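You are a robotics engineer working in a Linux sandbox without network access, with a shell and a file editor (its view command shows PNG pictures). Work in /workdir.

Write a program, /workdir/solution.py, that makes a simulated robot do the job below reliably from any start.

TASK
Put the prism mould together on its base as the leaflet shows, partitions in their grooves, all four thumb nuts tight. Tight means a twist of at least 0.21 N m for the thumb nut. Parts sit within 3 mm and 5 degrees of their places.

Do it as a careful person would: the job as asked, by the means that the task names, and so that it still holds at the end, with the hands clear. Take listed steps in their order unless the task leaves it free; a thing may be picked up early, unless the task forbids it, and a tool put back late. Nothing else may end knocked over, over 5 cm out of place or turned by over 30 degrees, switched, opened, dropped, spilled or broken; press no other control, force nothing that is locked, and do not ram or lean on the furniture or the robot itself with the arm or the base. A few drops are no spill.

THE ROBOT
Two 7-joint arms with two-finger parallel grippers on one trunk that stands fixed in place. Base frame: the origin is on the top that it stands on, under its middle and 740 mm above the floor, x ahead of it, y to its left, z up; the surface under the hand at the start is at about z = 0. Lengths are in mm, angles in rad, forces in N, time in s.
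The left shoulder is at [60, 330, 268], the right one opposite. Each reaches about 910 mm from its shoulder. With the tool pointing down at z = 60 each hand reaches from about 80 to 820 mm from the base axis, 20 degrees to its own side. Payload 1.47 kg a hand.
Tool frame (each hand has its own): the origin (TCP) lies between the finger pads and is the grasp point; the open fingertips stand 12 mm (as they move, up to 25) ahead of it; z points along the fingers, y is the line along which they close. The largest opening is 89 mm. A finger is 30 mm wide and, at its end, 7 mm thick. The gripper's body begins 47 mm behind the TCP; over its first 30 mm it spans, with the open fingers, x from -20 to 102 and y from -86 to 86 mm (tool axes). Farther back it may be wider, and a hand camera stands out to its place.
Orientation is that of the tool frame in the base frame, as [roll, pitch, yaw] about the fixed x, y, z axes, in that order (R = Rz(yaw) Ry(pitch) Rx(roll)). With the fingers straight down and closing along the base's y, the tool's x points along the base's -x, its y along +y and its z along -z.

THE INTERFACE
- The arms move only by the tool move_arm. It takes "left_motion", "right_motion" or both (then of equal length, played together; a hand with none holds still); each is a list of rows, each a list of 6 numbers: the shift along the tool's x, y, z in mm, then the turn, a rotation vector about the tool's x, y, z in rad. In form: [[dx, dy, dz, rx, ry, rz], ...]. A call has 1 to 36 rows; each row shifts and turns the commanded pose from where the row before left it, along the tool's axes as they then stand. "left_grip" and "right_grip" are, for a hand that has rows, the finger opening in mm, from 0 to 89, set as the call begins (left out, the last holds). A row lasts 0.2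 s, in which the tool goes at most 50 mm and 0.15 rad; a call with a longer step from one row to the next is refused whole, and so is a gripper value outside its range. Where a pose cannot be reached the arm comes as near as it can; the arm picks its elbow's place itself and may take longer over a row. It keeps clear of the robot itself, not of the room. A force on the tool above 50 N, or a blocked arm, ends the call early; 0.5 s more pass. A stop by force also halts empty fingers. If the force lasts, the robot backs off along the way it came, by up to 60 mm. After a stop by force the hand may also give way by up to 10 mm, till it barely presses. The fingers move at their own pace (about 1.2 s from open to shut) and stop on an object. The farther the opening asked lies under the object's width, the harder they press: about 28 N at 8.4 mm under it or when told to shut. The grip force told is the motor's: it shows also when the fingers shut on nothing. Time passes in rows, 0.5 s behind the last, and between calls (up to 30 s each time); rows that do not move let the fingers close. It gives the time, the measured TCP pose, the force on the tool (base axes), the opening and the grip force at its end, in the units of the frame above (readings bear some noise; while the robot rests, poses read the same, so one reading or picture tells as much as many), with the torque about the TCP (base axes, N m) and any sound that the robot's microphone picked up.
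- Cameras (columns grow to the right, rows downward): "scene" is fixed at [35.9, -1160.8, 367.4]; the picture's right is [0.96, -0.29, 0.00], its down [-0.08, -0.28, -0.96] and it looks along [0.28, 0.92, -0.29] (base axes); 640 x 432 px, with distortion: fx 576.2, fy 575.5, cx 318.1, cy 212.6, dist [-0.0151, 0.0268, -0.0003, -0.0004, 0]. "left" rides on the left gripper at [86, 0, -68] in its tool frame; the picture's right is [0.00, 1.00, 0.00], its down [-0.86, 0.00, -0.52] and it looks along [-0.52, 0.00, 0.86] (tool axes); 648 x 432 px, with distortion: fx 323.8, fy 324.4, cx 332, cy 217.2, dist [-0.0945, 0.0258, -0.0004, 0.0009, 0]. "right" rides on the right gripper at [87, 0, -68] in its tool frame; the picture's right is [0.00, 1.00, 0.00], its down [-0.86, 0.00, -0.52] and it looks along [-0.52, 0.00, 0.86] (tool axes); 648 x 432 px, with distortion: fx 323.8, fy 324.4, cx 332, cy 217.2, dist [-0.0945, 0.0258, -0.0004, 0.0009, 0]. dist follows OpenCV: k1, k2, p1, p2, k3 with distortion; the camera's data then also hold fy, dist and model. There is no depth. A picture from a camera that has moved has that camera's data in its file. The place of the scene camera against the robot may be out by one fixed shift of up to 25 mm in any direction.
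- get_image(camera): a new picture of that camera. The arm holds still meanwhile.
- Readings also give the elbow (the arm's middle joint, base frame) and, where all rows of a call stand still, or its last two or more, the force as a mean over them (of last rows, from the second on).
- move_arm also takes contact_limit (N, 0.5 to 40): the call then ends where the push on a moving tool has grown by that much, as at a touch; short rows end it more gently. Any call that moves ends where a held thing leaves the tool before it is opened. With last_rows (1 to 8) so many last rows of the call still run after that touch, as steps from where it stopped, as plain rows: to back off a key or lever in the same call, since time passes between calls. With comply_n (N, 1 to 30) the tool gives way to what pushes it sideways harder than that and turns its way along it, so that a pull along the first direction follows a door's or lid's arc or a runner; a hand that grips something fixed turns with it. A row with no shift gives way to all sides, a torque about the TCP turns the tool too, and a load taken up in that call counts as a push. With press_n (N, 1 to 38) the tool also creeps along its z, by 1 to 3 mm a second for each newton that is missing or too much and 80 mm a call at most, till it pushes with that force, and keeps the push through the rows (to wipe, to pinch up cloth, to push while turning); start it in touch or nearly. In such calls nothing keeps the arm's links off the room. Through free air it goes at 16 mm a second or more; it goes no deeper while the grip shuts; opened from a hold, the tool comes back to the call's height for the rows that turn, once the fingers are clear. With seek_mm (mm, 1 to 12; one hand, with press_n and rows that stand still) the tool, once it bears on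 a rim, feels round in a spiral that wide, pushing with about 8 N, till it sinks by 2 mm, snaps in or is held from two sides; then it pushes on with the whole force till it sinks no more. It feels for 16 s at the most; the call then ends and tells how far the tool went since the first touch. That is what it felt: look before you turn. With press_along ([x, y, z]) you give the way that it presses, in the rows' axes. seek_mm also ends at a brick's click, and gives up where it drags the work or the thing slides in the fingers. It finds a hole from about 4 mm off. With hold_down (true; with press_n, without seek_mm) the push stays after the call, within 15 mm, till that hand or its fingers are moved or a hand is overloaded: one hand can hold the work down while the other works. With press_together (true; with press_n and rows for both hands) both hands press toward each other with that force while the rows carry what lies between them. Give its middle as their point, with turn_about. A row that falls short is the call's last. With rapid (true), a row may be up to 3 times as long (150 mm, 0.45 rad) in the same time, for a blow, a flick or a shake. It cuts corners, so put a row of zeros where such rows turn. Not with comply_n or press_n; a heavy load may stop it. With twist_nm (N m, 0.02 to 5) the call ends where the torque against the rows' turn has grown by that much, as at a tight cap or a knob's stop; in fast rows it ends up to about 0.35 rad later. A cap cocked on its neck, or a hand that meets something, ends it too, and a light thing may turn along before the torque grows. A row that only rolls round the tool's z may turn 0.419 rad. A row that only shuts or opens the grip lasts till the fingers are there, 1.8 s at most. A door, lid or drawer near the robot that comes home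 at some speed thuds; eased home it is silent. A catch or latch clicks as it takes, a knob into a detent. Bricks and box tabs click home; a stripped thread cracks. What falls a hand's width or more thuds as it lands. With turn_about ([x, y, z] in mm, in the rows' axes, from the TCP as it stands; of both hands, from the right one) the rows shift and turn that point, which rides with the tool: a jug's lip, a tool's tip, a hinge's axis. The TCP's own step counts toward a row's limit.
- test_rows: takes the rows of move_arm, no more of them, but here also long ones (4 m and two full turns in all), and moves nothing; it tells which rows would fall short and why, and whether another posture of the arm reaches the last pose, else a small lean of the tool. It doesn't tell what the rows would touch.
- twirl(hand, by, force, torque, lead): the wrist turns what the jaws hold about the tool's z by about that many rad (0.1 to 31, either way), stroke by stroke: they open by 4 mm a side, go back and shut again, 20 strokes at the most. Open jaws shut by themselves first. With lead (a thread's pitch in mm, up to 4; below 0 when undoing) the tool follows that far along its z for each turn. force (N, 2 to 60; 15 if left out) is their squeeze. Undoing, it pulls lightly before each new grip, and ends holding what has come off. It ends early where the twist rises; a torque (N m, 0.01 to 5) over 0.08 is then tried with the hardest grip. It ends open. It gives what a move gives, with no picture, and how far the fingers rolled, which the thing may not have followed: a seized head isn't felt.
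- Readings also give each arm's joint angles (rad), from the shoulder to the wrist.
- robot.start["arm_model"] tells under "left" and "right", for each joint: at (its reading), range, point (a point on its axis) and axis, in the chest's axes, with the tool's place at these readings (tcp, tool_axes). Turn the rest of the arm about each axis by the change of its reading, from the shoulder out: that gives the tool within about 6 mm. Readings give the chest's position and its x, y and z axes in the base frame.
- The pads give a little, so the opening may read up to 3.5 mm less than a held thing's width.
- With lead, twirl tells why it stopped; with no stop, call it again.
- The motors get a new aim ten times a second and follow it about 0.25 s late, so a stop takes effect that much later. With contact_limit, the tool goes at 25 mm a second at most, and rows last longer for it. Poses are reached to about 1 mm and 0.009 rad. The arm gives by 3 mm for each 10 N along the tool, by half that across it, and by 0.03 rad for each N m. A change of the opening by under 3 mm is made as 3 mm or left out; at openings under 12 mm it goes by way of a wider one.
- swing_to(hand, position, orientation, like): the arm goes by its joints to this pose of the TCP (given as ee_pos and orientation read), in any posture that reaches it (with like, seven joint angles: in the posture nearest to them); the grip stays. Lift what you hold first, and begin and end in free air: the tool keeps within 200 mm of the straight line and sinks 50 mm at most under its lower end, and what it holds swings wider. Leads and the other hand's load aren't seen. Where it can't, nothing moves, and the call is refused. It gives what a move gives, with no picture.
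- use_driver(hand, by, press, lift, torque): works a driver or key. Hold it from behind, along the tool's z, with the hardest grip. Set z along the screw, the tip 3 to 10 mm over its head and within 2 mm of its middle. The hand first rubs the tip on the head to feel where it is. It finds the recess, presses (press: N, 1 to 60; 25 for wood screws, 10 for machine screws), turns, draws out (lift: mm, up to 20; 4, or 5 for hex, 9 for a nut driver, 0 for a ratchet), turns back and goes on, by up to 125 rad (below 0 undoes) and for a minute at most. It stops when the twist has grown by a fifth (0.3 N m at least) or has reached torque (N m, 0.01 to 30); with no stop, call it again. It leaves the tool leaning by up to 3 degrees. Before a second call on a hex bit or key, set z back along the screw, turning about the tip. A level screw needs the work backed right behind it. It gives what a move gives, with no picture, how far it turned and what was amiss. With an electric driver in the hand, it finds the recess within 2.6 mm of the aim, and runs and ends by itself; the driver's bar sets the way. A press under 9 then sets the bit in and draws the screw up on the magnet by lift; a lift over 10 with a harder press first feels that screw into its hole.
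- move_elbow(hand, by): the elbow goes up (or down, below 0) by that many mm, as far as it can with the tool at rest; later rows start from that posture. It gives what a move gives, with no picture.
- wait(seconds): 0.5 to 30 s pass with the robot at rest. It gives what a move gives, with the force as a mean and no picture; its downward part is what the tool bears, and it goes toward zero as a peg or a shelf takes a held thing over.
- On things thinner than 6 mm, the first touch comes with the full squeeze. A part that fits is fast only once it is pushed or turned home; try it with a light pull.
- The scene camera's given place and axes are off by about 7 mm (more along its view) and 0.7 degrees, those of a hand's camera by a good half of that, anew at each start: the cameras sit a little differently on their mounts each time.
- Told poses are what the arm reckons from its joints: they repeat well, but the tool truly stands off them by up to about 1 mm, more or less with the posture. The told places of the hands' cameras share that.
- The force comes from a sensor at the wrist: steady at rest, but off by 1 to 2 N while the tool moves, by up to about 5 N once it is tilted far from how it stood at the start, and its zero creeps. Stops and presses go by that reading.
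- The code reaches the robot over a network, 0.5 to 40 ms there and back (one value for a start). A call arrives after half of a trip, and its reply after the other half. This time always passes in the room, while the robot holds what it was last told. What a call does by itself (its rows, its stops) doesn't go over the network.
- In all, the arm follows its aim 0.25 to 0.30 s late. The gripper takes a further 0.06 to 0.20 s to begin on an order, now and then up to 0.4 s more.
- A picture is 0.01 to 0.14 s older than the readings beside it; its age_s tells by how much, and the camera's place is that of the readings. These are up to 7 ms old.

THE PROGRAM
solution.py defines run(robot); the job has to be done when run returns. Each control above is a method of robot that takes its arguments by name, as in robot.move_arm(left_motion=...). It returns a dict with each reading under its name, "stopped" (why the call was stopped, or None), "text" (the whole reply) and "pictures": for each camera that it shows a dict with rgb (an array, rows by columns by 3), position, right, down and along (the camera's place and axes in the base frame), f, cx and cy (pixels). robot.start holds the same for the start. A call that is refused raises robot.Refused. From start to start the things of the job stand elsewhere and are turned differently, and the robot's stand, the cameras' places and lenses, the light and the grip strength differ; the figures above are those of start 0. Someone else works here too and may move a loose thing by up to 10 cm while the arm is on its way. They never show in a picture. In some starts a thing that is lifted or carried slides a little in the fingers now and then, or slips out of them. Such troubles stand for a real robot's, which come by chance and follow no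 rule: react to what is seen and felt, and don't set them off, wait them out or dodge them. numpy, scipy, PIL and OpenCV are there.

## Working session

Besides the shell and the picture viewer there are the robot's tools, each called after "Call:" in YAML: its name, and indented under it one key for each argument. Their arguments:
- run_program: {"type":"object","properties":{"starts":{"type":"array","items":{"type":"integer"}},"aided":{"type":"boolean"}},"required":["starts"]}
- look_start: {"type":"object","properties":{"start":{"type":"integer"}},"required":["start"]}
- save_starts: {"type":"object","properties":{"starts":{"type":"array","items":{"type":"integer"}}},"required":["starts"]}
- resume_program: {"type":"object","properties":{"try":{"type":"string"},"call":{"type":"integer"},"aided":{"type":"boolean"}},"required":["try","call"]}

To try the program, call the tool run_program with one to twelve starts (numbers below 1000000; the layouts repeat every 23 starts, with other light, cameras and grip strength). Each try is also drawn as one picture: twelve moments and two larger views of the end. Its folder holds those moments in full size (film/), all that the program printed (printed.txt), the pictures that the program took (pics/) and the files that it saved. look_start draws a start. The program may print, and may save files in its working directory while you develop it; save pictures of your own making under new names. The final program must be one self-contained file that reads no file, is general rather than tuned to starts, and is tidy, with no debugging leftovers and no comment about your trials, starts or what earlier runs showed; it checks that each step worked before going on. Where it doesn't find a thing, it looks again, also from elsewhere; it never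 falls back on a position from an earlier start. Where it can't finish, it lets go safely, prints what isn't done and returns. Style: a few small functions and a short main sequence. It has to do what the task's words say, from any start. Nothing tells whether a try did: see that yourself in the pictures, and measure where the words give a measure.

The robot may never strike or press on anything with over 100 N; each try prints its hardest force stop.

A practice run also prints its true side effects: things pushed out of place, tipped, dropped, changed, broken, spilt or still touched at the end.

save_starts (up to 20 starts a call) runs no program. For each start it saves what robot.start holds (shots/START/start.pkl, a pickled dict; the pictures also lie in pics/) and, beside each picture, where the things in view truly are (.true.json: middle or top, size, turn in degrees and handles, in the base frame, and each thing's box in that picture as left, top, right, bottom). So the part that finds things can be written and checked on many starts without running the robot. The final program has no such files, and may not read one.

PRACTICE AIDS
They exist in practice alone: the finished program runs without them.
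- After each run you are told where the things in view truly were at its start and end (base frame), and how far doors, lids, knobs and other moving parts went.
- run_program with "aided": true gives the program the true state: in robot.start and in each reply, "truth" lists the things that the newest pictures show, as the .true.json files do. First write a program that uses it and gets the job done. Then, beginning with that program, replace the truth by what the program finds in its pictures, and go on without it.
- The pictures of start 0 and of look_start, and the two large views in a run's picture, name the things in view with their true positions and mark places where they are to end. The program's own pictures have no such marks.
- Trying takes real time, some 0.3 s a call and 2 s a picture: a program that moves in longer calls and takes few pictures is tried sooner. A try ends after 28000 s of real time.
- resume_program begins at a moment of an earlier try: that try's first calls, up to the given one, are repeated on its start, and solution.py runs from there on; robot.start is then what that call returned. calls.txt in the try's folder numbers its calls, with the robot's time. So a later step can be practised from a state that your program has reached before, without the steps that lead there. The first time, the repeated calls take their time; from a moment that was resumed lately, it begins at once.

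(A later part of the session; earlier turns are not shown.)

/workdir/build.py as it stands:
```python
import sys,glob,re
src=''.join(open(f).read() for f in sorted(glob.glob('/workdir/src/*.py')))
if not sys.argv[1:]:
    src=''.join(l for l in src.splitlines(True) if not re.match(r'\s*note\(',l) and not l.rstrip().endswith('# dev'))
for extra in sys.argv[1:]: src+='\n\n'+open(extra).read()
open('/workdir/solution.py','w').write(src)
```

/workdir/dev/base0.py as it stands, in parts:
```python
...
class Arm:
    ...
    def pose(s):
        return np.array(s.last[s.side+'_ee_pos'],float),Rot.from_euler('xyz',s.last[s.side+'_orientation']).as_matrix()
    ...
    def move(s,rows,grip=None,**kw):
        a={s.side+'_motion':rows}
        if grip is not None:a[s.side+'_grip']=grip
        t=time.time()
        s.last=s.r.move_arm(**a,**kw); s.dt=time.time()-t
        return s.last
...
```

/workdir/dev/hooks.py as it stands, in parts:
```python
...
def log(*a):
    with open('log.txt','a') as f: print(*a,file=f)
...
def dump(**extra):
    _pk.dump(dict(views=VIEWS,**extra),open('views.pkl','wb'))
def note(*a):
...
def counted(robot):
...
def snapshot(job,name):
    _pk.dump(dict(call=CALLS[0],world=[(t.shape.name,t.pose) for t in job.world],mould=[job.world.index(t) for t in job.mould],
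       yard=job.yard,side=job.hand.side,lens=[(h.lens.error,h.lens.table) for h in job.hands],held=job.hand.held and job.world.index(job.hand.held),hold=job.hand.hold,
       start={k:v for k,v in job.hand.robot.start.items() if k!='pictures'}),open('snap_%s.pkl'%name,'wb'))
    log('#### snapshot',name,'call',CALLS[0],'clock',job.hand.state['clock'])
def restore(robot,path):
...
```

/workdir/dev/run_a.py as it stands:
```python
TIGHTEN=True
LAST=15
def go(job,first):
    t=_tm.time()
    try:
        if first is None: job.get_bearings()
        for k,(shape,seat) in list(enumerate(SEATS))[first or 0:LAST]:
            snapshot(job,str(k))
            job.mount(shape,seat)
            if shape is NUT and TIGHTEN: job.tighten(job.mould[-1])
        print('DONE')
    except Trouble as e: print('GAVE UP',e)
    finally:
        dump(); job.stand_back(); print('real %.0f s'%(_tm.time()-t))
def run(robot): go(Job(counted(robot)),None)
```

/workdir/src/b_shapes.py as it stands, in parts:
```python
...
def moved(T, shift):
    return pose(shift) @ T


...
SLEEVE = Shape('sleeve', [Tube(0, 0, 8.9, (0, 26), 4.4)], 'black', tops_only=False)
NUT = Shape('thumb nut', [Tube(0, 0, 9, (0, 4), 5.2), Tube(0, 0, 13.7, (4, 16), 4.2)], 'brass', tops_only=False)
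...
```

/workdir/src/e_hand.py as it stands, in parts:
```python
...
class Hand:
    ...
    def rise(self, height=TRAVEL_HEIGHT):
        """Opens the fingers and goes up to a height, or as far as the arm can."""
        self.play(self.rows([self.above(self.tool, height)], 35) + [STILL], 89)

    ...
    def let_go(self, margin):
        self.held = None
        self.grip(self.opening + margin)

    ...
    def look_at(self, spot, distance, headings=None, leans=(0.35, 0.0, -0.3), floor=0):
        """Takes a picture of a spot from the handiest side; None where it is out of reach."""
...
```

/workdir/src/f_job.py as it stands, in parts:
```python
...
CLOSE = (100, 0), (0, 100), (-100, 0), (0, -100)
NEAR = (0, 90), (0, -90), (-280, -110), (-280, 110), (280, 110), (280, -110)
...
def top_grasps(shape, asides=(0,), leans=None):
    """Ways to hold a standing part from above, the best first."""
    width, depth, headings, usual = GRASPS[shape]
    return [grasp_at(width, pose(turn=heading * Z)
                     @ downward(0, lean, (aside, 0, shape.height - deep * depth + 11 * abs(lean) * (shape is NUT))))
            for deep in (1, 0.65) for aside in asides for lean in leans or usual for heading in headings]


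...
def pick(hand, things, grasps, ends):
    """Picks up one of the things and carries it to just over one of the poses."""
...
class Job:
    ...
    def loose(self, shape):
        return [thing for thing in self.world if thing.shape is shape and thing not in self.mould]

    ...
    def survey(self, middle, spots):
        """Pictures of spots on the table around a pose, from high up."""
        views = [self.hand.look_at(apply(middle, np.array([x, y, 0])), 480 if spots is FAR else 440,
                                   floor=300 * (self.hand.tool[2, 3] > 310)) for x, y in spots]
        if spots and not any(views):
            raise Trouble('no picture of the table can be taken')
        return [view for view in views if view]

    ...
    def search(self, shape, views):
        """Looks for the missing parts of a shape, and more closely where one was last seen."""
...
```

```bash
cd /workdir && ls runs/036_start210 | tr '\n' ' '; echo; ls runs/*/views.pkl | wc -l; ls runs/*/views.pkl | tail -30 | tr '\n' ' '; du -sh runs; for s in 214 217 221 216; do echo == $s; grep -v "swing " runs/036_start$s/log.txt | grep -B4 -A6 "missed\|no way there" | cut -c1-220; done
```

```text
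calls.txt film.png log.txt printed.txt snap_0.pkl snap_1.pkl snap_10.pkl snap_2.pkl snap_3.pkl snap_4.pkl snap_5.pkl snap_6.pkl snap_7.pkl snap_8.pkl snap_9.pkl solution.py 
25
runs/009_start0/views.pkl runs/009_start13/views.pkl runs/010_start0/views.pkl runs/010_start11/views.pkl runs/010_start13/views.pkl runs/010_start17/views.pkl runs/010_start20/views.pkl runs/010_start5/views.pkl runs/010_start8/views.pkl runs/011_start5/views.pkl runs/013_start5/views.pkl runs/018_start5/views.pkl runs/019_start5/views.pkl runs/020_start5/views.pkl runs/022_start5/views.pkl runs/023_start17/views.pkl runs/023_start2/views.pkl runs/023_start4/views.pkl runs/023_start7/views.pkl runs/023_start9/views.pkl runs/024_start1/views.pkl runs/025_start9/views.pkl runs/028_start2/views.pkl runs/029_start2/views.pkl runs/030_start1/views.pkl 599M	runs
== 214
#### snapshot 8 call 271 clock 413.9
[v42 c274] trip sleeve [ 484. -623.   -1.] [ 223. -465.   59.] lean 0.25 cost 20.91
[v43 c276] hover 0.88 D[-0.91  0.59 -0.12] r[-0.  -0.2  0.6]
[v43 c279] gripped 0.00 22.3 [ 0.   0.1 -0.1] D[-0.1   0.47  0.37] r[-0.5  0.8  4.5]
[v44 c280] TROUBLE the fingers missed the sleeve [ 477. -623.   36.] 428.90 
[v50 c302] find mould [np.float32(0.89), np.float32(0.9)] D[-0.2  -0.72  0.02] r[ 1.8 -0.2  0.7]
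[v54 c315] stock [('lea', 483, -349), ('sle', 509, -717, -1, array([ 0., -0.,  1.])), ('sle', 538, -639, -2, array([0., 0., 1.])), ('thu', 110, -586), ('thu', 101, -511), ('thu', 165, -546), ('thu', 125, -734), ('sle', 4
[v54 c315] stock [('lea', 483, -349), ('sle', 509, -717, -1, array([ 0., -0.,  1.])), ('sle', 538, -639, -2, array([0., 0., 1.])), ('thu', 110, -586), ('thu', 101, -511), ('thu', 165, -546), ('thu', 125, -734), ('sle', 4
[v54 c318] trip sleeve [ 434. -704.   -2.] [ 224. -466.   59.] lean -0.25 cost 19.47
[v55 c320] hover 0.89 D[0.5  0.03 0.  ] r[ 0.  -0.2  0. ]
[v55 c323] gripped 17.10 28.1 [0.2 0.1 1.5] D[ 0.27 -0.07  1.07] r[-1.   1.9  0.9]
== 217
#### snapshot 7 call 283 clock 435.4
[v46 c288] trip sleeve [ 400. -530.    0.] [ 224. -274.   61.] lean 0.00 cost 22.82
[v47 c290] hover 0.92 D[ 0.54  0.31 -0.03] r[-0.  -0.3  0.3]
[v47 c293] gripped 0.00 22.2 [0.4 0.  0.3] D[0.57 0.3  0.68] r[ 6.9  0.1 -0.5]
[v48 c294] TROUBLE the fingers missed the sleeve [ 400. -529.   38.] 453.60 
[v54 c316] find mould [np.float32(0.93), np.float32(0.93)] D[ 0.13 -0.28  0.  ] r[-0.3  0.1  1.3]
[v58 c329] stock [('lea', 475, -362), ('sle', 516, -669, 0, array([ 0., -0.,  1.])), ('sle', 473, -652, 0, array([ 0., -0.,  1.])), ('sle', 554, -604, 0, array([0., 0., 1.])), ('thu', 194, -527), ('thu', 68, -592), ('thu
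[v58 c329] stock [('lea', 475, -362), ('sle', 516, -669, 0, array([ 0., -0.,  1.])), ('sle', 473, -652, 0, array([ 0., -0.,  1.])), ('sle', 554, -604, 0, array([0., 0., 1.])), ('thu', 194, -527), ('thu', 68, -592), ('thu
[v58 c333] trip sleeve [ 356. -573.    0.] [ 224. -274.   61.] lean 0.00 cost 20.92
[v59 c335] hover 0.88 D[ 0.44  0.22 -0.04] r[ 0.1 -0.2  0. ]
[v59 c338] gripped 17.30 27.5 [ 0.3 -0.2  0.4] D[ 0.29 -0.26 -0.47] r[ 0.9  0.2 -1.9]
== 221
#### snapshot 14 call 891 clock 1351.8
[v103 c894] trip thumb nut [ 107. -416.   -1.] [ 395. -174.   93.] lean 0.39 cost 26.71
[v104 c896] hover 0.91 D[ 1.15  0.29 -0.08] r[-0.1  0.1  0. ]
[v104 c899] gripped 0.00 21.9 [ 0.  -0.5  0.7] D[-0.52  0.36 -0.43] r[-2.1 -2.1 -1.2]
[v105 c900] TROUBLE the fingers missed the thumb nut [ 112. -423.   29.] 1372.10 
[v111 c924] find mould [np.float32(0.93), np.float32(0.93)] D[ 0.13  0.01 -0.02] r[ 0.1  0.1 -0.3]
[v115 c937] stock [('lea', 471, -252), ('thu', 155, -478, -1, array([-0.02,  0.03,  1.  ]))]
[v115 c937] stock [('lea', 471, -252), ('thu', 155, -478, -1, array([-0.02,  0.03,  1.  ]))]
[v115 c940] trip thumb nut [ 155. -478.   -1.] [ 395. -174.   93.] lean -0.20 cost 22.87
[v116 c942] hover 0.92 D[ 0.25  0.66 -0.05] r[-0.   0.1  0. ]
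[v116 c945] gripped 27.30 28.4 [ 0.1 -1.1  2.3] D[ 0.45  0.18 -0.25] r[2.6 8.4 1.5]
== 216
[v59 c304] test left hand would fall short: row 11 (row 11: the arm would meet the other arm; short by 63.0 mm and 0.0 rad; no clear posture reaches the last pose from here; it does with the tool turned by [-0.244, 0.0, 
[v59 c308] test left hand would fall short: row 11 (row 11: the arm would meet the other arm; short by 80.0 mm and 0.0 rad; no clear posture reaches the last pose from here; it does with the tool turned by [-0.506, 0.0, 
[v59 c311] test left hand would fall short: row 11 (row 11: the arm would meet the other arm; short by 84.0 mm and 0.0 rad; no clear posture reaches the last pose from here; it does with the tool turned by [-0.506, 0.0, 
[v59 c315] test left hand would fall short: row 11 (row 11: the arm would meet the other arm; short by 70.0 mm and 0.0 rad; no clear posture reaches the last pose from here; it does with the tool turned by [-0.244, 0.0, 
[v60 c316] TROUBLE the left arm finds no way there [360.  61. 177.] 495.60 
[v66 c344] find mould [np.float32(0.95), np.float32(0.95)] D[0.33 0.14 0.01] r[-0.   0.1  0.3]
[v66 c344] stock [('lea', 472, -300), ('hop', 314, -569), ('sle', 438, -506), ('sle', 480, -603), ('sle', 461, -558), ('sle', 591, -568), ('thu', 130, -510), ('thu', 82, -597), ('thu', 165, -642), ('thu', 133, -566), ('p
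[v66 c344] stock [('lea', 472, -300), ('hop', 314, -569), ('sle', 438, -506), ('sle', 480, -603), ('sle', 461, -558), ('sle', 591, -568), ('thu', 130, -510), ('thu', 82, -597), ('thu', 165, -642), ('thu', 133, -566), ('p
[v66 c347] trip partition [380.  42.   4.] [380.   0. 150.] lean 0.00 cost 11.64
[v67 c349] hover 0.89 D[ 0.41 -0.74 -0.15] r[ 0.5  2.8 -0. ]
[v67 c352] gripped 40.00 27.8 [ 0.1 -0.2  1.2] D[-0.38 -0.59  0.55] r[ 1.9 -3.4  1.4]
```

```bash
cd /workdir && cat > t27.py <<'E'
import glob,re,collections,numpy as np
S=collections.defaultdict(list)
for f in sorted(glob.glob('runs/03[0-9]*/log.txt')):
    cur=None
    for l in open(f):
        m=re.search(r'trip (.*?) \[(.*?)\] \[(.*?)\] lean (\S+)',l)
        if m:
            z=float(m[3].split()[2]); cur=dict(f=f[5:18],lv=0,felt=[],load=0,hover=None,held=None) if z>10 and z<110 else None
            key=(m[1],m[4].replace('-0.00','0.00'))
        elif cur is None: continue
        elif ' hover ' in l: cur['hover']=[float(x) for x in re.search(r'D\[(.*?)\]',l)[1].split()]
        elif ' held ' in l: cur['held']=[float(x) for x in re.search(r'D\[(.*?)\]',l)[1].split()]
        elif ' aimed ' in l and not cur.get('in'): cur['in']=1; S[key].append(cur)
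        elif ' level ' in l: cur['lv']+=1; cur['load']=max(cur['load'],float(re.search(r'r\[.*?\] (\S+)',l)[1]))
        elif ' felt ' in l: cur['felt'].append(l)
for k,v in sorted(S.items()):
    lv=np.array([c['lv'] for c in v]); h=np.array([c['held'] for c in v]); hv=np.array([c['hover'] for c in v])
    print(k,len(v),'wiggles',np.bincount(lv.clip(0,6)).tolist(),'maxload %.0f'%max(c['load'] for c in v),'multi-felt',sum(len(c['felt'])>1 for c in v),'held',h.mean(0).round(2),h.std(0).round(2),'hover',hv.mean(0).round(2))
E
python3 t27.py
```

```text
('end plate', '-0.25') 65 wiggles [49, 5, 10, 0, 0, 0, 1] maxload 13 multi-felt 3 held [ 0.04  0.22 -0.01] [0.34 0.3  0.13] hover [-0.06  0.01  0.15]
('end plate', '-0.39') 17 wiggles [10, 1, 5, 0, 1] maxload 3 multi-felt 4 held [0.09 0.29 0.04] [0.25 0.35 0.1 ] hover [0.05 0.37 0.2 ]
('hopper', '-0.15') 35 wiggles [32, 0, 3] maxload 0 multi-felt 0 held [ 0.17  0.23 -0.03] [0.26 0.24 0.18] hover [-0.21  0.17  0.16]
('hopper', '0.10') 1 wiggles [1] maxload 0 multi-felt 0 held [ 0.36  0.39 -0.01] [0. 0. 0.] hover [-0.02  0.34  0.06]
('partition', '-0.30') 155 wiggles [115, 16, 20, 3, 0, 0, 1] maxload 6 multi-felt 1 held [-0.03  0.25  0.06] [0.4  0.31 0.05] hover [ 0.32  0.19 -0.11]
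('partition', '-0.43') 1 wiggles [0, 0, 0, 1] maxload 1 multi-felt 0 held [0.26 0.61 0.05] [0. 0. 0.] hover [-1.49 -0.3   0.11]
('sleeve', '-0.25') 21 wiggles [18, 1, 1, 0, 1] maxload 5 multi-felt 0 held [-0.21  0.18  0.03] [0.32 0.36 0.05] hover [ 0.28  0.14 -0.02]
('sleeve', '0.00') 87 wiggles [68, 13, 4, 1, 1] maxload 5 multi-felt 0 held [-0.41  0.22  0.03] [0.3  0.37 0.06] hover [ 0.56  0.29 -0.08]
('sleeve', '0.25') 23 wiggles [14, 5, 1, 2, 0, 1] maxload 5 multi-felt 2 held [-0.72  0.21 -0.02] [0.25 0.28 0.08] hover [ 0.95  0.29 -0.12]
('sleeve', '0.43') 4 wiggles [1, 0, 0, 1, 1, 0, 1] maxload 18 multi-felt 2 held [-0.96  0.06 -0.16] [0.15 0.61 0.02] hover [ 1.6   0.26 -0.12]
('thumb nut', '-0.20') 28 wiggles [25, 2, 1] maxload 3 multi-felt 0 held [-0.24  0.2   0.02] [0.26 0.22 0.05] hover [ 0.15  0.14 -0.1 ]
('thumb nut', '-0.39') 1 wiggles [1] maxload 0 multi-felt 0 held [1.26 0.08 0.04] [0. 0. 0.] hover [0.64 0.86 0.  ]
('thumb nut', '0.00') 81 wiggles [57, 16, 3, 2, 0, 2, 1] maxload 8 multi-felt 2 held [-0.33  0.17  0.02] [0.36 0.36 0.08] hover [ 0.3   0.39 -0.02]
('thumb nut', '0.20') 12 wiggles [7, 0, 4, 1] maxload 6 multi-felt 0 held [-0.56  0.15  0.03] [0.3  0.26 0.08] hover [ 0.71  0.19 -0.04]
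('thumb nut', '0.39') 4 wiggles [1, 1, 0, 2] maxload 6 multi-felt 0 held [-0.41  0.04 -0.04] [0.31 0.16 0.03] hover [ 1.14  0.17 -0.05]
```

```bash
cd /workdir && grep -v "swing \|unwound" runs/036_start212/log.txt | sed -n '/snapshot 11/,$p' | grep "trip\|TROUBLE\|stock\|hover\|snapshot\|snug" | sed 's/array//g; s/(.lea., [-0-9, ]*), //' | uniq | cut -c1-230; cat dev/res.sh dev/run_t.py
```

```text
#### snapshot 11 call 392 clock 586.4
[v67 c396] trip thumb nut [ 159. -513.   -1.] [ 224. -175.   92.] lean -0.20 cost 19.95
[v68 c398] hover 0.79 D[-0.15  0.39 -0.11] r[0.  0.1 0. ]
[v72 c533] snug [0.   0.07 0.12 0.18 0.19 0.16 0.16 0.13 0.05 0.05 0.19 0.21 0.28 0.32]
#### snapshot 12 call 536 clock 795.7
[v72 c540] trip thumb nut [ 132. -583.   -1.] [ 223. -367.   93.] lean 0.20 cost 17.96
[v73 c542] hover 0.80 D[0.12 0.09 0.02] r[ 0.  -0.2  0. ]
[v75 c549] TROUBLE the thumb nut slipped out of the fingers [ 279. -424.  153.] 816.90 
[v85 c583] stock [('thu', 140, -433, -1, ([-0.,  0.,  1.])), ('thu', 68, -543, -1, ([0., 0., 1.])), ('thu', 268, -443, -1, ([0.06, 0.09, 0.99]))]
[v85 c586] trip thumb nut [ 268. -443.   -1.] [ 224. -367.   93.] lean 0.20 cost 15.11
[v86 c588] hover 0.71 D[ 1.09 -0.49 -0.05] r[ 0.1  0.  -0. ]
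[v90 c721] snug [0.   0.21 0.28 0.24 0.2  0.22 0.12 0.13 0.04 0.06 0.19 0.31 0.4 ]
#### snapshot 13 call 724 clock 1080.8
[v90 c727] trip thumb nut [ 140. -433.   -1.] [ 395. -367.   92.] lean 0.20 cost 18.71
[v91 c729] hover 0.91 D[ 1.23  0.5  -0.06] r[-0.1  0.1 -0. ]
[v93 c736] TROUBLE the thumb nut slipped out of the fingers [ 163. -464.  112.] 1096.50 
[v103 c772] stock [('thu', 67, -543, 0, ([0., 0., 1.])), ('thu_', 275, -419, 15, ([ 0.,  0., -1.]))]
[v103 c775] trip thumb nut [  67. -543.   -0.] [ 396. -368.   92.] lean -0.20 cost 19.76
[v104 c777] hover 0.77 D[-1.34  0.01 -0.08] r[0.  0.1 0.1]
[v106 c784] TROUBLE the thumb nut slipped out of the fingers [  65. -554.  116.] 1170.60 
[v116 c818] stock [('thu_', 275, -419, 15, ([ 0.,  0., -1.])), ('thu', 55, -541, -3, ([-0., -0.,  1.]))]
[v116 c821] trip thumb nut [  55. -541.   -3.] [ 396. -367.   92.] lean -0.20 cost 20.53
[v117 c823] hover 0.67 D[-0.12 -0.61 -0.11] r[ 0.   0.1 -0.7]
[v118 c824] TROUBLE the thumb nut is the other way up [  46. -557.   91.] 1233.70 
[v124 c846] stock [('thu_', 275, -419, 15, ([ 0.,  0., -1.])), ('thu_', 54, -541, 14, ([-0.,  0., -1.]))]
[v124 c849] trip thumb nut [ 275. -419.   15.] [ 283. -444.   14.] lean 0.88 cost 11.35
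[v125 c851] hover 0.76 D[ 1.52 -0.09  0.09] r[ 0.   0.  -0.2]
[v132 c884] stock [('thu_', 284, -445, 13, ([-1.  ,  0.  , -0.01])), ('thu_', 54, -542, 14, ([-0.,  0., -1.]))]
[v142 c927] stock [('thu_', 54, -542, 15, ([-0.,  0., -1.])), ('thu', 296, -445, -2, ([0., 0., 1.]))]
[v142 c930] trip thumb nut [ 296. -445.   -2.] [ 396. -367.   92.] lean -0.20 cost 13.16
[v143 c932] hover 0.81 D[-0.56  0.11 -0.07] r[0.  0.  0.2]
[v145 c939] TROUBLE the thumb nut slipped out of the fingers [ 297. -450.  138.] 1405.50 
[v155 c974] stock [('thu_', 54, -541, 15, ([-0.,  0., -1.])), ('thu_', 307, -435, 13, ([-0., -1.,  0.]))]
[v155 c977] trip thumb nut [  54. -541.   15.] [ 112. -566.   14.] lean 0.88 cost 10.48
[v156 c979] hover 0.78 D[1.22 0.23 0.03] r[ 0.  0. -0.]
[v157 c980] TROUBLE the thumb nut is the other way up [ -10. -578.   58.] 1468.70 
[v163 c1002] stock [('thu', 56, -541, -2, ([-0.,  0.,  1.])), ('thu_', 307, -435, 13, ([-0., -1.,  0.]))]
[v163 c1008] trip thumb nut [  56. -541.   -2.] [ 396. -367.   92.] lean 0.00 cost 21.07
[v164 c1010] hover 0.71 D[-2.41  1.42 -0.17] r[ 0.  -0.1  0.4]
[v165 c1011] TROUBLE the thumb nut is the other way up [  55. -541.   92.] 1511.50 
[v171 c1035] stock [('thu_', 53, -542, 15, ([ 0., -0., -1.])), ('thu_', 306, -436, 13, ([-0., -1.,  0.]))]
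[v171 c1039] trip thumb nut [  53. -542.   15.] [  95. -567.   14.] lean 0.88 cost 10.89
[v172 c1041] hover 0.81 D[-0.79  0.81  0.06] r[ 0.  -0.2  0.4]
[v179 c1073] stock [('thu_', 94, -567, 13, ([-1., -0.,  0.])), ('thu_', 306, -435, 13, ([-0., -1.,  0.]))]
[v179 c1077] trip thumb nut [  94. -567.   13.] [ 119. -567.    0.] lean -0.88 cost 9.18
[v180 c1079] hover 0.87 D[-0.13 -0.47  0.32] r[ 0.4  0.  -0. ]
[v187 c1111] stock [('thu', 120, -568, 0, ([-0.,  0.,  1.])), ('thu_', 306, -435, 14, ([-0., -1.,  0.]))]
[v187 c1115] trip thumb nut [ 120. -568.   -0.] [ 396. -367.   92.] lean -0.20 cost 19.15
[v188 c1117] hover 0.76 D[-0.47  0.06 -0.11] r[ 0.   0.1 -0.1]
[v192 c1237] snug [0.   0.24 0.37]
#### snapshot 14 call 1240 clock 1849.9
[v202 c1282] stock [('thu_', 318, -443, 13, ([ 0., -1.,  0.]))]
[v212 c1324] stock [('thu_', 323, -447, 12, ([ 0., -1.,  0.]))]
[v222 c1367] stock [('thu_', 327, -440, 12, ([-0., -1.,  0.]))]
[v232 c1409] stock [('thu', 325, -449, -2, ([0., 0., 1.]))]
[v232 c1412] trip thumb nut [ 325. -449.   -2.] [ 396. -175.   92.] lean -0.20 cost 16.70
[v233 c1414] hover 0.77 D[-0.05  0.05 -0.08] r[ 0.1  0.1 -0.3]
[v237 c1535] snug [0.   0.27 0.28 0.3  0.42]
#!/bin/bash
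# res.sh run snapshot first  -> builds a resuming solution and prints the call number
cd /workdir
echo "def run(robot): go(restore(counted(robot),'/workdir/runs/$1/snap_$2.pkl'),${3:-$2})" > dev/run_r.py
python3 build.py dev/hooks.py dev/run_a.py dev/run_r.py && python3 -c "import solution" && grep "snapshot $2 " runs/$1/log.txt
def run(robot):
    job=restore(counted(robot),'/workdir/runs/032_start103/snap_14.pkl')
    job.hand.rise()
    go(job,14)
```

```bash
cd /workdir && cat > t28.py <<'E'
import glob,re
for f in sorted(glob.glob('runs/03[0-9]*/log.txt')):
    cur=[]
    for l in list(open(f))+[' trip ']:
        if ' trip ' in l:
            if sum(' level ' in x for x in cur)>=4 or sum(' felt ' in x for x in cur)>=3:
                if '210' not in f and '220' not in f: print('==',f[5:18]); print(''.join(re.sub(r'np.float32|\s*r\[.*?\]','',x)[:135].rstrip()+'\n' for x in cur if re.search(' (trip|level|felt|placed|TROUBLE) ',x)),end='')
            cur=[]
        cur.append(l)
E
python3 t28.py
```

```text
== 030_start0/lo
[v39 c150] trip end plate [245. -34.  -4.] [ 397. -322.   13.] lean -0.25 cost 16.68
[v42 c165] level 2.50 False D[-0.16 -0.41  3.14] 10.70 [ 2.9  8.3 -4.5] [ 0.29 -0.21 -0.33]
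[v42 c167] level 2.50 False D[ 0.63 -0.29  1.18] 12.10 [ 2.   8.6 -3.1] [ 0.13 -0.16 -0.33]
[v42 c169] level 2.50 False D[ 0.85 -0.49 -0.11] 8.20 [ 3.8  9.3 -7. ] [ 0.18 -0.18 -0.41]
[v42 c171] level 2.50 False D[ 0.75 -0.59 -0.13] 6.00 [ 6.3  8.3 -9.2] [ 0.22 -0.26 -0.35]
[v42 c172] level 5.50 False D[ 0.42 -0.3   2.37] 12.30 [ 1.9  8.8 -2.9] [ 0.14 -0.13 -0.37]
[v42 c174] level 5.50 False D[ 0.77 -0.39  1.01] 12.70 [ 1.8  8.6 -2.5] [ 0.09 -0.15 -0.38]
[v42 c176] level 5.50 False D[ 1.11 -0.49  0.07] 8.30 [ 3.7  9.7 -6.9] [ 0.07 -0.21 -0.39]
[v42 c178] level 5.50 False D[ 0.94 -0.49 -0.08] 8.20 [ 3.6  9.3 -7. ] [ 0.21 -0.21 -0.4 ]
[v42 c179] felt [-0.79  0.99 67.39] [ 1.9  0.5 -8. ] [ 0.08 -0.09 -0.18]
[v42 c181] felt [-0.69  0.99 14.89] [ 0.5  1.  -7.4] [-0.02 -0.05 -0.06]
[v42 c183] felt [-0.69  0.89 14.99] [ 0.7  0.9 -7.4] [ 0.1  -0.03 -0.08]
[v44 c189] placed [0.96 0.79 0.68] D[-0.5   0.2   0.13]
== 030_start8/lo
[v16 c71] trip end plate [224. -77.  -2.] [ 225. -370.   14.] lean -0.39 cost 21.55
[v19 c84] level 2.50 False D[0.2  0.69 0.12] 0.60 [-1.4 -1.2 -6.5] [-0.1   0.02 -0.02]
[v19 c85] level 5.50 False D[0.66 0.49 0.32] 0.90 [-2.6 -0.4 -6.2] [-0.11  0.03 -0.03]
[v19 c86] felt [-0.49 -0.73  2.53] [-0.5 -0.3 -6.7] [-0.03 -0.03  0.02]
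[v19 c88] felt [-0.49 -0.83  2.63] [-0.6 -0.5 -6.3] [-0.06 -0.02  0.02]
[v19 c90] felt [-0.49 -0.83  2.63] [-0.4 -0.4 -6.6] [-0.07  0.02  0.05]
[v21 c96] placed [0.95 0.79 0.72] D[0.19 0.58 0.02]
== 030_start8/lo
[v51 c249] trip partition [ 369. -134.   -1.] [ 311. -395.   14.] lean -0.30 cost 14.08
[v54 c264] level 2.50 False D[-0.57 -0.24  0.19] 0.50 [-0.1 -0.3 -4.3] [ 0.   -0.06 -0.01]
[v54 c265] level 5.50 False D[-0.22 -0.44  0.4 ] -0.10 [ 0.   0.  -4.9] [-0.01 -0.03  0.  ]
[v54 c266] felt [-0.39  0.34 19.44] [-0.7 -0.1 -4.6] [-0.05 -0.04 -0.02]
[v54 c268] felt [-0.69  0.34 17.34] [-1.6 -2.  -2.7] [-0.03  0.14 -0.03]
[v54 c270] felt [-1.09  0.04 16.44] [-2.3 -0.4 -3.9] [ 0.    0.1  -0.07]
[v56 c277] level 2.50 False D[-0.63 -0.21 -0.17] -0.20 [-0.7 -0.3 -4.9] [ 0.03 -0.11 -0.01]
[v56 c278] level 5.50 False D[ 0.   -0.01 -0.18] -0.30 [ 0.1 -0.4 -5. ] [ 0.   -0.03 -0.02]
[v56 c279] felt [-0.95  0.01 15.62] [-2.8 -0.3 -3.4] [-0.04 -0.05 -0.03]
[v56 c281] felt [-0.95 -0.09 15.52] [-3.6 -0.8 -3.1] [-0.01 -0.07 -0.04]
[v56 c283] felt [-1.35 -0.19 15.12] [-3.4 -0.3 -4. ] [-0.03 -0.04 -0.04]
[v58 c289] level 2.50 False D[-0.2   0.25 -0.08] 0.10 [-0.1 -0.1 -4.8] [ 0.01 -0.06 -0.01]
[v58 c290] level 5.50 False D[-0.03 -0.25  0.39] 0.10 [-0.3 -0.5 -4.8] [-0.02 -0.04 -0.02]
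[v58 c291] felt [-1.22 -0.45 14.88] [-3.2 -0.6 -2.9] [-0.02 -0.08  0.01]
[v58 c293] felt [-1.32 -0.65 14.48] [-3.7 -0.1 -3.9] [-0.04 -0.03  0.  ]
[v58 c295] felt [-1.22 -0.05 13.68] [-3.9  0.5 -3.8] [-0.02 -0.06  0.04]
[v60 c298] TROUBLE the partition doesn't go into its place [ 317. -394.   73.] 494.20
== 032_start101/
[v42 c260] trip sleeve [ 463. -559.   -1.] [ 224. -416.   59.] lean 0.25 cost 19.18
[v45 c272] level -0.50 False D[-0.55 -0.25 -0.13] 2.60 [0.1 1.  2.6] [0.05 0.05 0.02]
[v45 c275] level 2.50 False D[ 0.1  -0.34  1.97] 5.00 [-0.2  1.3  5. ] [0.14 0.02 0.01]
[v45 c278] level 5.50 False D[0.16 0.35 1.02] 1.20 [-0.1  3.5  1.2] [0.11 0.01 0.01]
[v45 c281] level 8.50 False D[0.08 0.15 0.74] 1.30 [0.2 3.6 1.3] [0.1  0.04 0.02]
[v45 c284] level 11.50 False D[0.5  0.15 1.14] 2.10 [-0.5  5.7  2.1] [0.13 0.03 0.02]
[v45 c287] felt [-0.05  0.49  5.83] [-0.2  3.6  1.1] [0.03 0.03 0.01]
[v45 c289] felt [-0.35  0.19  2.33] [ 0.4  3.6 -0.7] [0.03 0.06 0.03]
[v46 c293] placed [0.73 0.38 0.34] D[-0.24 -0.33 -0.02]
== 032_start103/
[v59 c461] trip thumb nut [ 163. -670.   -2.] [ 223. -466.   92.] lean 0.00 cost 12.25
[v62 c475] level 2.50 False D[-0.01  0.86  0.94] 3.30 [0.1 1.4 3. ] [ 0.06 -0.07  0.02]
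[v62 c477] level 2.50 False D[0.34 0.66 0.64] 2.10 [0.8 2.4 1.8] [ 0.08 -0.06  0.02]
[v62 c479] level 2.50 False D[0.55 0.42 0.74] 2.80 [1.  2.  2.5] [ 0.07 -0.11  0.01]
[v62 c482] level 5.50 False D[1.17 0.88 2.13] 1.40 [1.6 3.7 1.1] [ 0.08 -0.16  0.01]
[v62 c484] level 5.50 False D[1.15 0.66 0.73] 1.60 [1.6 3.8 1.3] [ 0.09 -0.15  0.01]
[v62 c487] felt [ 1.44  0.86 -0.86] [1.6 4.2 0.7] [ 0.12 -0.12  0.  ]
[v63 c491] placed [0.82 0.68 0.39] D[-0.18 -1.09  0.01]
== 032_start106/
[v109 c656] trip thumb nut [  80. -517.    3.] [ 223. -367.   94.] lean 0.00 cost 12.42
[v112 c672] level -0.50 False D[-0.55  0.28  1.35] 4.30 [-2.8 -2.1  3.4] [ 0.03  0.   -0.05]
[v112 c675] level 2.50 False D[-0.38  0.38  1.05] 1.20 [-3.  -2.   0.3] [ 0.02 -0.02 -0.02]
[v112 c678] level 5.50 False D[-0.13  0.76  0.85] 2.10 [-2.3 -2.6  1.2] [ 0.05 -0.02 -0.02]
[v112 c680] level 5.50 False D[-0.13  0.76  0.75] 3.50 [-0.3 -4.3  2.6] [ 0.02 -0.01 -0.04]
[v112 c682] level 5.50 False D[-0.13  0.76  0.65] 6.40 [-1.  -4.1  5.5] [ 0.04  0.   -0.05]
[v112 c685] felt [ 0.37 -0.62  2.15] [-1.  -0.7 -0.6] [ 0.11 -0.12 -0.03]
[v113 c689] placed [0.67 0.53 0.44] D[1.36 0.32 0.07]
== 032_start106/
[v114 c788] trip thumb nut [  89. -614.    2.] [ 395. -367.   94.] lean 0.00 cost 16.70
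[v117 c801] level -0.50 False D[0.2  0.52 1.8 ] 3.00 [ 0.7 -0.9  1.9] [ 0.02 -0.13 -0.03]
[v117 c804] level 2.50 False D[-0.44  0.62  1.5 ] 1.60 [ 2.6 -1.9  0.5] [ 0.03 -0.16 -0.03]
[v117 c806] level 2.50 False D[-0.32  0.8   1.  ] 2.60 [ 2.1 -1.6  1.5] [ 0.02 -0.16 -0.02]
[v117 c809] level 5.50 False D[-0.93  1.26  1.1 ] 3.60 [ 1.8 -1.7  2.5] [ 0.04 -0.12 -0.02]
[v117 c811] level 5.50 False D[-0.85  1.31  1.1 ] 4.90 [ 3.  -3.8  3.8] [ 0.01 -0.12 -0.03]
[v117 c813] level 5.50 False D[-0.85  1.31  1.  ] 7.80 [ 2.4 -3.3  6.7] [-0.02 -0.08 -0.04]
[v117 c816] felt [1.55 0.12 2.7 ] [ 3.2 -1.6 -0.8] [ 0.06 -0.04 -0.02]
[v117 c818] felt [1.25 0.12 2.7 ] [ 1.8 -1.5 -0.4] [ 0.02 -0.14 -0.03]
[v117 c820] felt [1.15 0.22 2.6 ] [ 3.4 -1.8 -0.6] [ 0.03 -0.12 -0.04]
[v119 c826] placed [0.78 0.76 0.4 ] D[ 1.37 -0.17  0.09]
== 032_start108/
[v10 c42] trip end plate [ 144. -153.   -1.] [ 224. -370.   13.] lean -0.25 cost 21.45
[v13 c60] felt [0.25 0.3  4.54] [ 0.6 -0.1 -7. ] [0.01 0.03 0.01]
[v13 c62] felt [ 0.15 -0.1   4.34] [ 0.1 -0.4 -7. ] [0.05 0.02 0.01]
[v13 c64] felt [ 0.15 -0.1   4.34] [ 0.2  0.  -6.8] [0.03 0.03 0.03]
[v15 c70] placed [0.9  0.77 0.7 ] D[ 0.27 -0.36  0.16]
== 035_start202/
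[v10 c39] trip end plate [ 160. -112.   -0.] [ 223. -370.   14.] lean -0.39 cost 23.31
[v13 c58] felt [ 0.45  0.09 47.99] [ 0.9  0.  -7.6] [-0.12  0.03  0.  ]
[v13 c60] felt [ 0.55 -0.91 28.09] [ 1.9  1.4 -7.4] [-0.12 -0.01  0.01]
[v13 c62] felt [ 0.85 -0.21  7.29] [ 1.3  0.3 -6.8] [-0.14 -0.03 -0.06]
[v15 c68] placed [0.95 0.79 0.69] D[0.01 0.51 0.15]
== 035_start206/
[v123 c990] trip thumb nut [ 205. -546.    0.] [ 397. -275.   92.] lean 0.00 cost 18.05
[v126 c1005] level -0.50 False D[-1.22 -0.36  1.38] 3.20 [-0.1 -3.   2. ] [ 0.06 -0.11  0.05]
[v126 c1008] level 2.50 False D[-1.44 -0.38  1.38] 1.60 [ 0.3 -4.3  0.4] [-0.04 -0.07  0.06]
[v126 c1010] level 2.50 False D[-1.45 -0.38  0.98] 3.40 [ 0.1 -4.3  2.2] [-0.04 -0.09  0.05]
[v126 c1014] felt [ 0.39 -1.85  3.17] [ 0.1 -4.  -0.2] [ 0.02 -0.09  0.05]
[v126 c1016] felt [ 0.39 -1.75  3.17] [ 0.2 -4.3  0.2] [ 0.1  -0.06  0.06]
[v126 c1018] felt [ 0.39 -1.65  3.17] [ 0.3 -4.5  0.8] [ 0.06 -0.11  0.05]
[v128 c1024] placed [0.97 0.85 0.37] D[0.54 0.21 0.02]
== 036_start211/
[v10 c39] trip end plate [ 228. -119.   -1.] [ 224. -370.   13.] lean -0.39 cost 22.90
[v13 c55] level -0.50 False D[-0.46 -0.5   0.54] 1.90 [-1.  -0.5 -5.3] [0.01 0.04 0.03]
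[v13 c57] level -0.50 False D[-0.54  0.8  -0.03] 1.30 [-0.8 -1.1 -5.9] [0.07 0.04 0.09]
[v13 c59] level -0.50 False D[-0.61  0.1   0.37] 2.40 [-0.8 -1.  -4.8] [-0.12  0.03  0.02]
[v13 c62] level 2.50 False D[-0.53  0.39  1.71] 3.30 [-0.8 -2.3 -3.9] [0.25 0.03 0.08]
[v13 c68] felt [-0.7   0.32  2.88] [-0.6 -1.3 -6.8] [ 0.   -0.01  0.04]
[v13 c70] felt [-0.7  -0.28  2.68] [-1.5 -1.1 -7. ] [-0.03  0.03  0.13]
[v13 c72] felt [-0.5  -0.08  2.68] [-0.6 -0.6 -7.2] [-0.03 -0.01  0.02]
[v15 c78] placed [0.91 0.81 0.72] D[-0.    0.74  0.19]
== 036_start211/
[v53 c334] trip sleeve [ 493. -643.   -1.] [ 224. -466.   59.] lean 0.00 cost 22.02
[v56 c352] level 2.50 False D[-0.2   0.37  2.09] 5.30 [-1.1  1.4  5.3] [0.1  0.06 0.  ]
[v56 c355] level 5.50 False D[0.35 0.3  1.09] 1.40 [-1.2  3.1  1.4] [0.13 0.06 0.  ]
[v56 c358] level 8.50 False D[-0.05 -0.39  1.49] 1.20 [0.4 3.  1.2] [ 0.12 -0.01  0.  ]
[v56 c361] level 11.50 False D[ 0.05 -0.22  0.79] 1.90 [0.6 4.8 1.9] [ 0.16 -0.03  0.  ]
[v56 c364] felt [-0.05  0.45  0.39] [0.2 0.5 0.4] [0.01 0.01 0.  ]
[v57 c368] placed [0.79 0.75 0.5 ] D[-0.2  -0.36 -0.01]
== 036_start217/
[v62 c360] trip sleeve [ 473. -652.    0.] [ 224. -465.   61.] lean -0.25 cost 21.77
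[v65 c374] level 2.50 False D[-0.25 -0.26  1.56] 5.10 [-1.3  1.   5.2] [0.08 0.11 0.03]
[v65 c377] level 5.50 False D[-0.47  0.25  1.3 ] 1.60 [-3.2  1.6  1.7] [0.04 0.17 0.03]
[v65 c380] level 8.50 False D[-0.23  0.07  0.84] 1.30 [-2.5  1.5  1.4] [0.   0.13 0.03]
[v65 c383] level 11.50 False D[-0.25  0.15  1.15] 1.40 [-3.2  0.6  1.5] [0.02 0.13 0.03]
[v65 c386] felt [-0.25  0.25  0.17] [-0.7  0.2  0.6] [-0.02  0.02  0.  ]
[v66 c390] placed [0.86 0.85 0.51] D[-0.36  0.83 -0.01]
```

```bash
cd /workdir && cp -r src old/src_036 && cat > dev/run_t.py <<'E'
def run(robot):
    job=restore(counted(robot),'/workdir/runs/036_start210/snap_9.pkl'); hand=job.hand
    def shots(at):
        job.survey(job.base.pose,NEAR); job.survey(pose(at),CLOSE); note('far done')
        for k in range(4): hand.look_at(job.base.place,330,k*1.57+np.array([0,-.3,.3]),(0.5,0.2,0.7))
        note('close done')
    try:
        hand.rise()
        shots((312,-527,0))
        for shape,at in ((NUT,(0,10,112)),(SLEEVE,(50,0,112))):
            pick(hand,job.loose(shape),top_grasps(shape),[job.base.pose@pose(at)]); hand.move(moved(hand.tool,-60*Z)); hand.let_go(6); hand.move(moved(hand.tool,70*Z)); hand.rise()
        snapshot(job,'x')
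        shots(job.base.place)
    finally: dump()
E
python3 build.py dev/hooks.py dev/run_a.py dev/run_t.py; grep "snapshot 9 " runs/036_start210/log.txt
```

```text
#### snapshot 9 call 472 clock 704.4
```

Call:
resume_program:
  try: "runs/036_start210"
  call: 472

```text
start 210: the program crashed; ended at 776 s after 57 calls; force stops 0; side effects: pm hopper is still touched; pm nut0 is still touched; picture: runs/037_start210/film.png
truly, at the start (base frame, mm): grooved end plate middle [137.0, -144.0, 20.0], turned -73.0 degrees; grooved end plate middle [218.0, -70.0, 20.0], turned 89.0 degrees; mould partition middle [341.0, -33.0, 20.0], turned -91.0 degrees; mould partition middle [413.0, -82.0, 20.0], turned -82.0 degrees; mould partition middle [331.0, -146.0, 20.0], turned -97.0 degrees; mould partition middle [361.0, -201.0, 20.0], turned -77.0 degrees; filling hopper middle [329.0, -618.0, 13.0], turned -94.0 degrees; spacer sleeve middle [465.0, -590.0, 13.0], turned -78.0 degrees; spacer sleeve middle [600.0, -605.0, 13.0], turned -116.0 degrees; spacer sleeve middle [570.0, -681.0, 13.0], turned -111.0 degrees; spacer sleeve middle [530.0, -656.0, 13.0], turned -75.0 degrees; thumb nut middle [174.0, -535.0, 8.0], turned -82.0 degrees; thumb nut middle [103.0, -533.0, 8.0], turned -73.0 degrees; thumb nut middle [89.0, -639.0, 8.0], turned -83.0 degrees; thumb nut middle [144.0, -750.0, 8.0], turned -89.0 degrees; tie bolt middle [480.0, 293.0, 98.0], turned -90.0 degrees
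truly, at the end (base frame, mm): grooved end plate middle [224.0, -370.0, 35.0], turned -90.0 degrees; grooved end plate middle [396.0, -370.0, 35.0], turned 90.0 degrees; mould partition middle [310.0, -295.0, 35.0], turned -90.0 degrees; mould partition middle [309.0, -345.0, 35.0], turned -90.0 degrees; mould partition middle [309.0, -395.0, 35.0], turned -90.0 degrees; mould partition middle [310.0, -445.0, 35.0], turned -90.0 degrees; filling hopper middle [311.0, -370.0, 67.0], turned -90.0 degrees; spacer sleeve middle [224.0, -274.0, 74.0], turned -45.0 degrees; spacer sleeve middle [600.0, -605.0, 13.0], turned -116.0 degrees; spacer sleeve middle [224.0, -467.0, 74.0], turned -99.0 degrees; spacer sleeve middle [332.0, -468.0, 23.0], turned 8.0 degrees; thumb nut middle [300.0, -368.0, 81.0], turned -51.0 degrees; thumb nut middle [103.0, -533.0, 8.0], turned -73.0 degrees; thumb nut middle [89.0, -639.0, 8.0], turned -83.0 degrees; thumb nut middle [144.0, -750.0, 8.0], turned -89.0 degrees; mould base middle [310.0, -370.0, 51.0], turned -90.0 degrees
Traceback (most recent call last):
  File "solution.py", line 1704, in run
    pick(hand,job.loose(shape),top_grasps(shape),[job.base.pose@pose(at)]); hand.move(moved(hand.tool,-60*Z)); hand.let_go(6); hand.move(moved(hand.tool,70*Z)); hand.rise()
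                                                                            ~~~~~~~~~^^^^^^^^^^^^^^^^^^^^^^^^
  File "solution.py", line 718, in move
    raise Trouble(f"the {self.side} hand didn't get there")
<run_path>.Trouble: the right hand didn't get there
```

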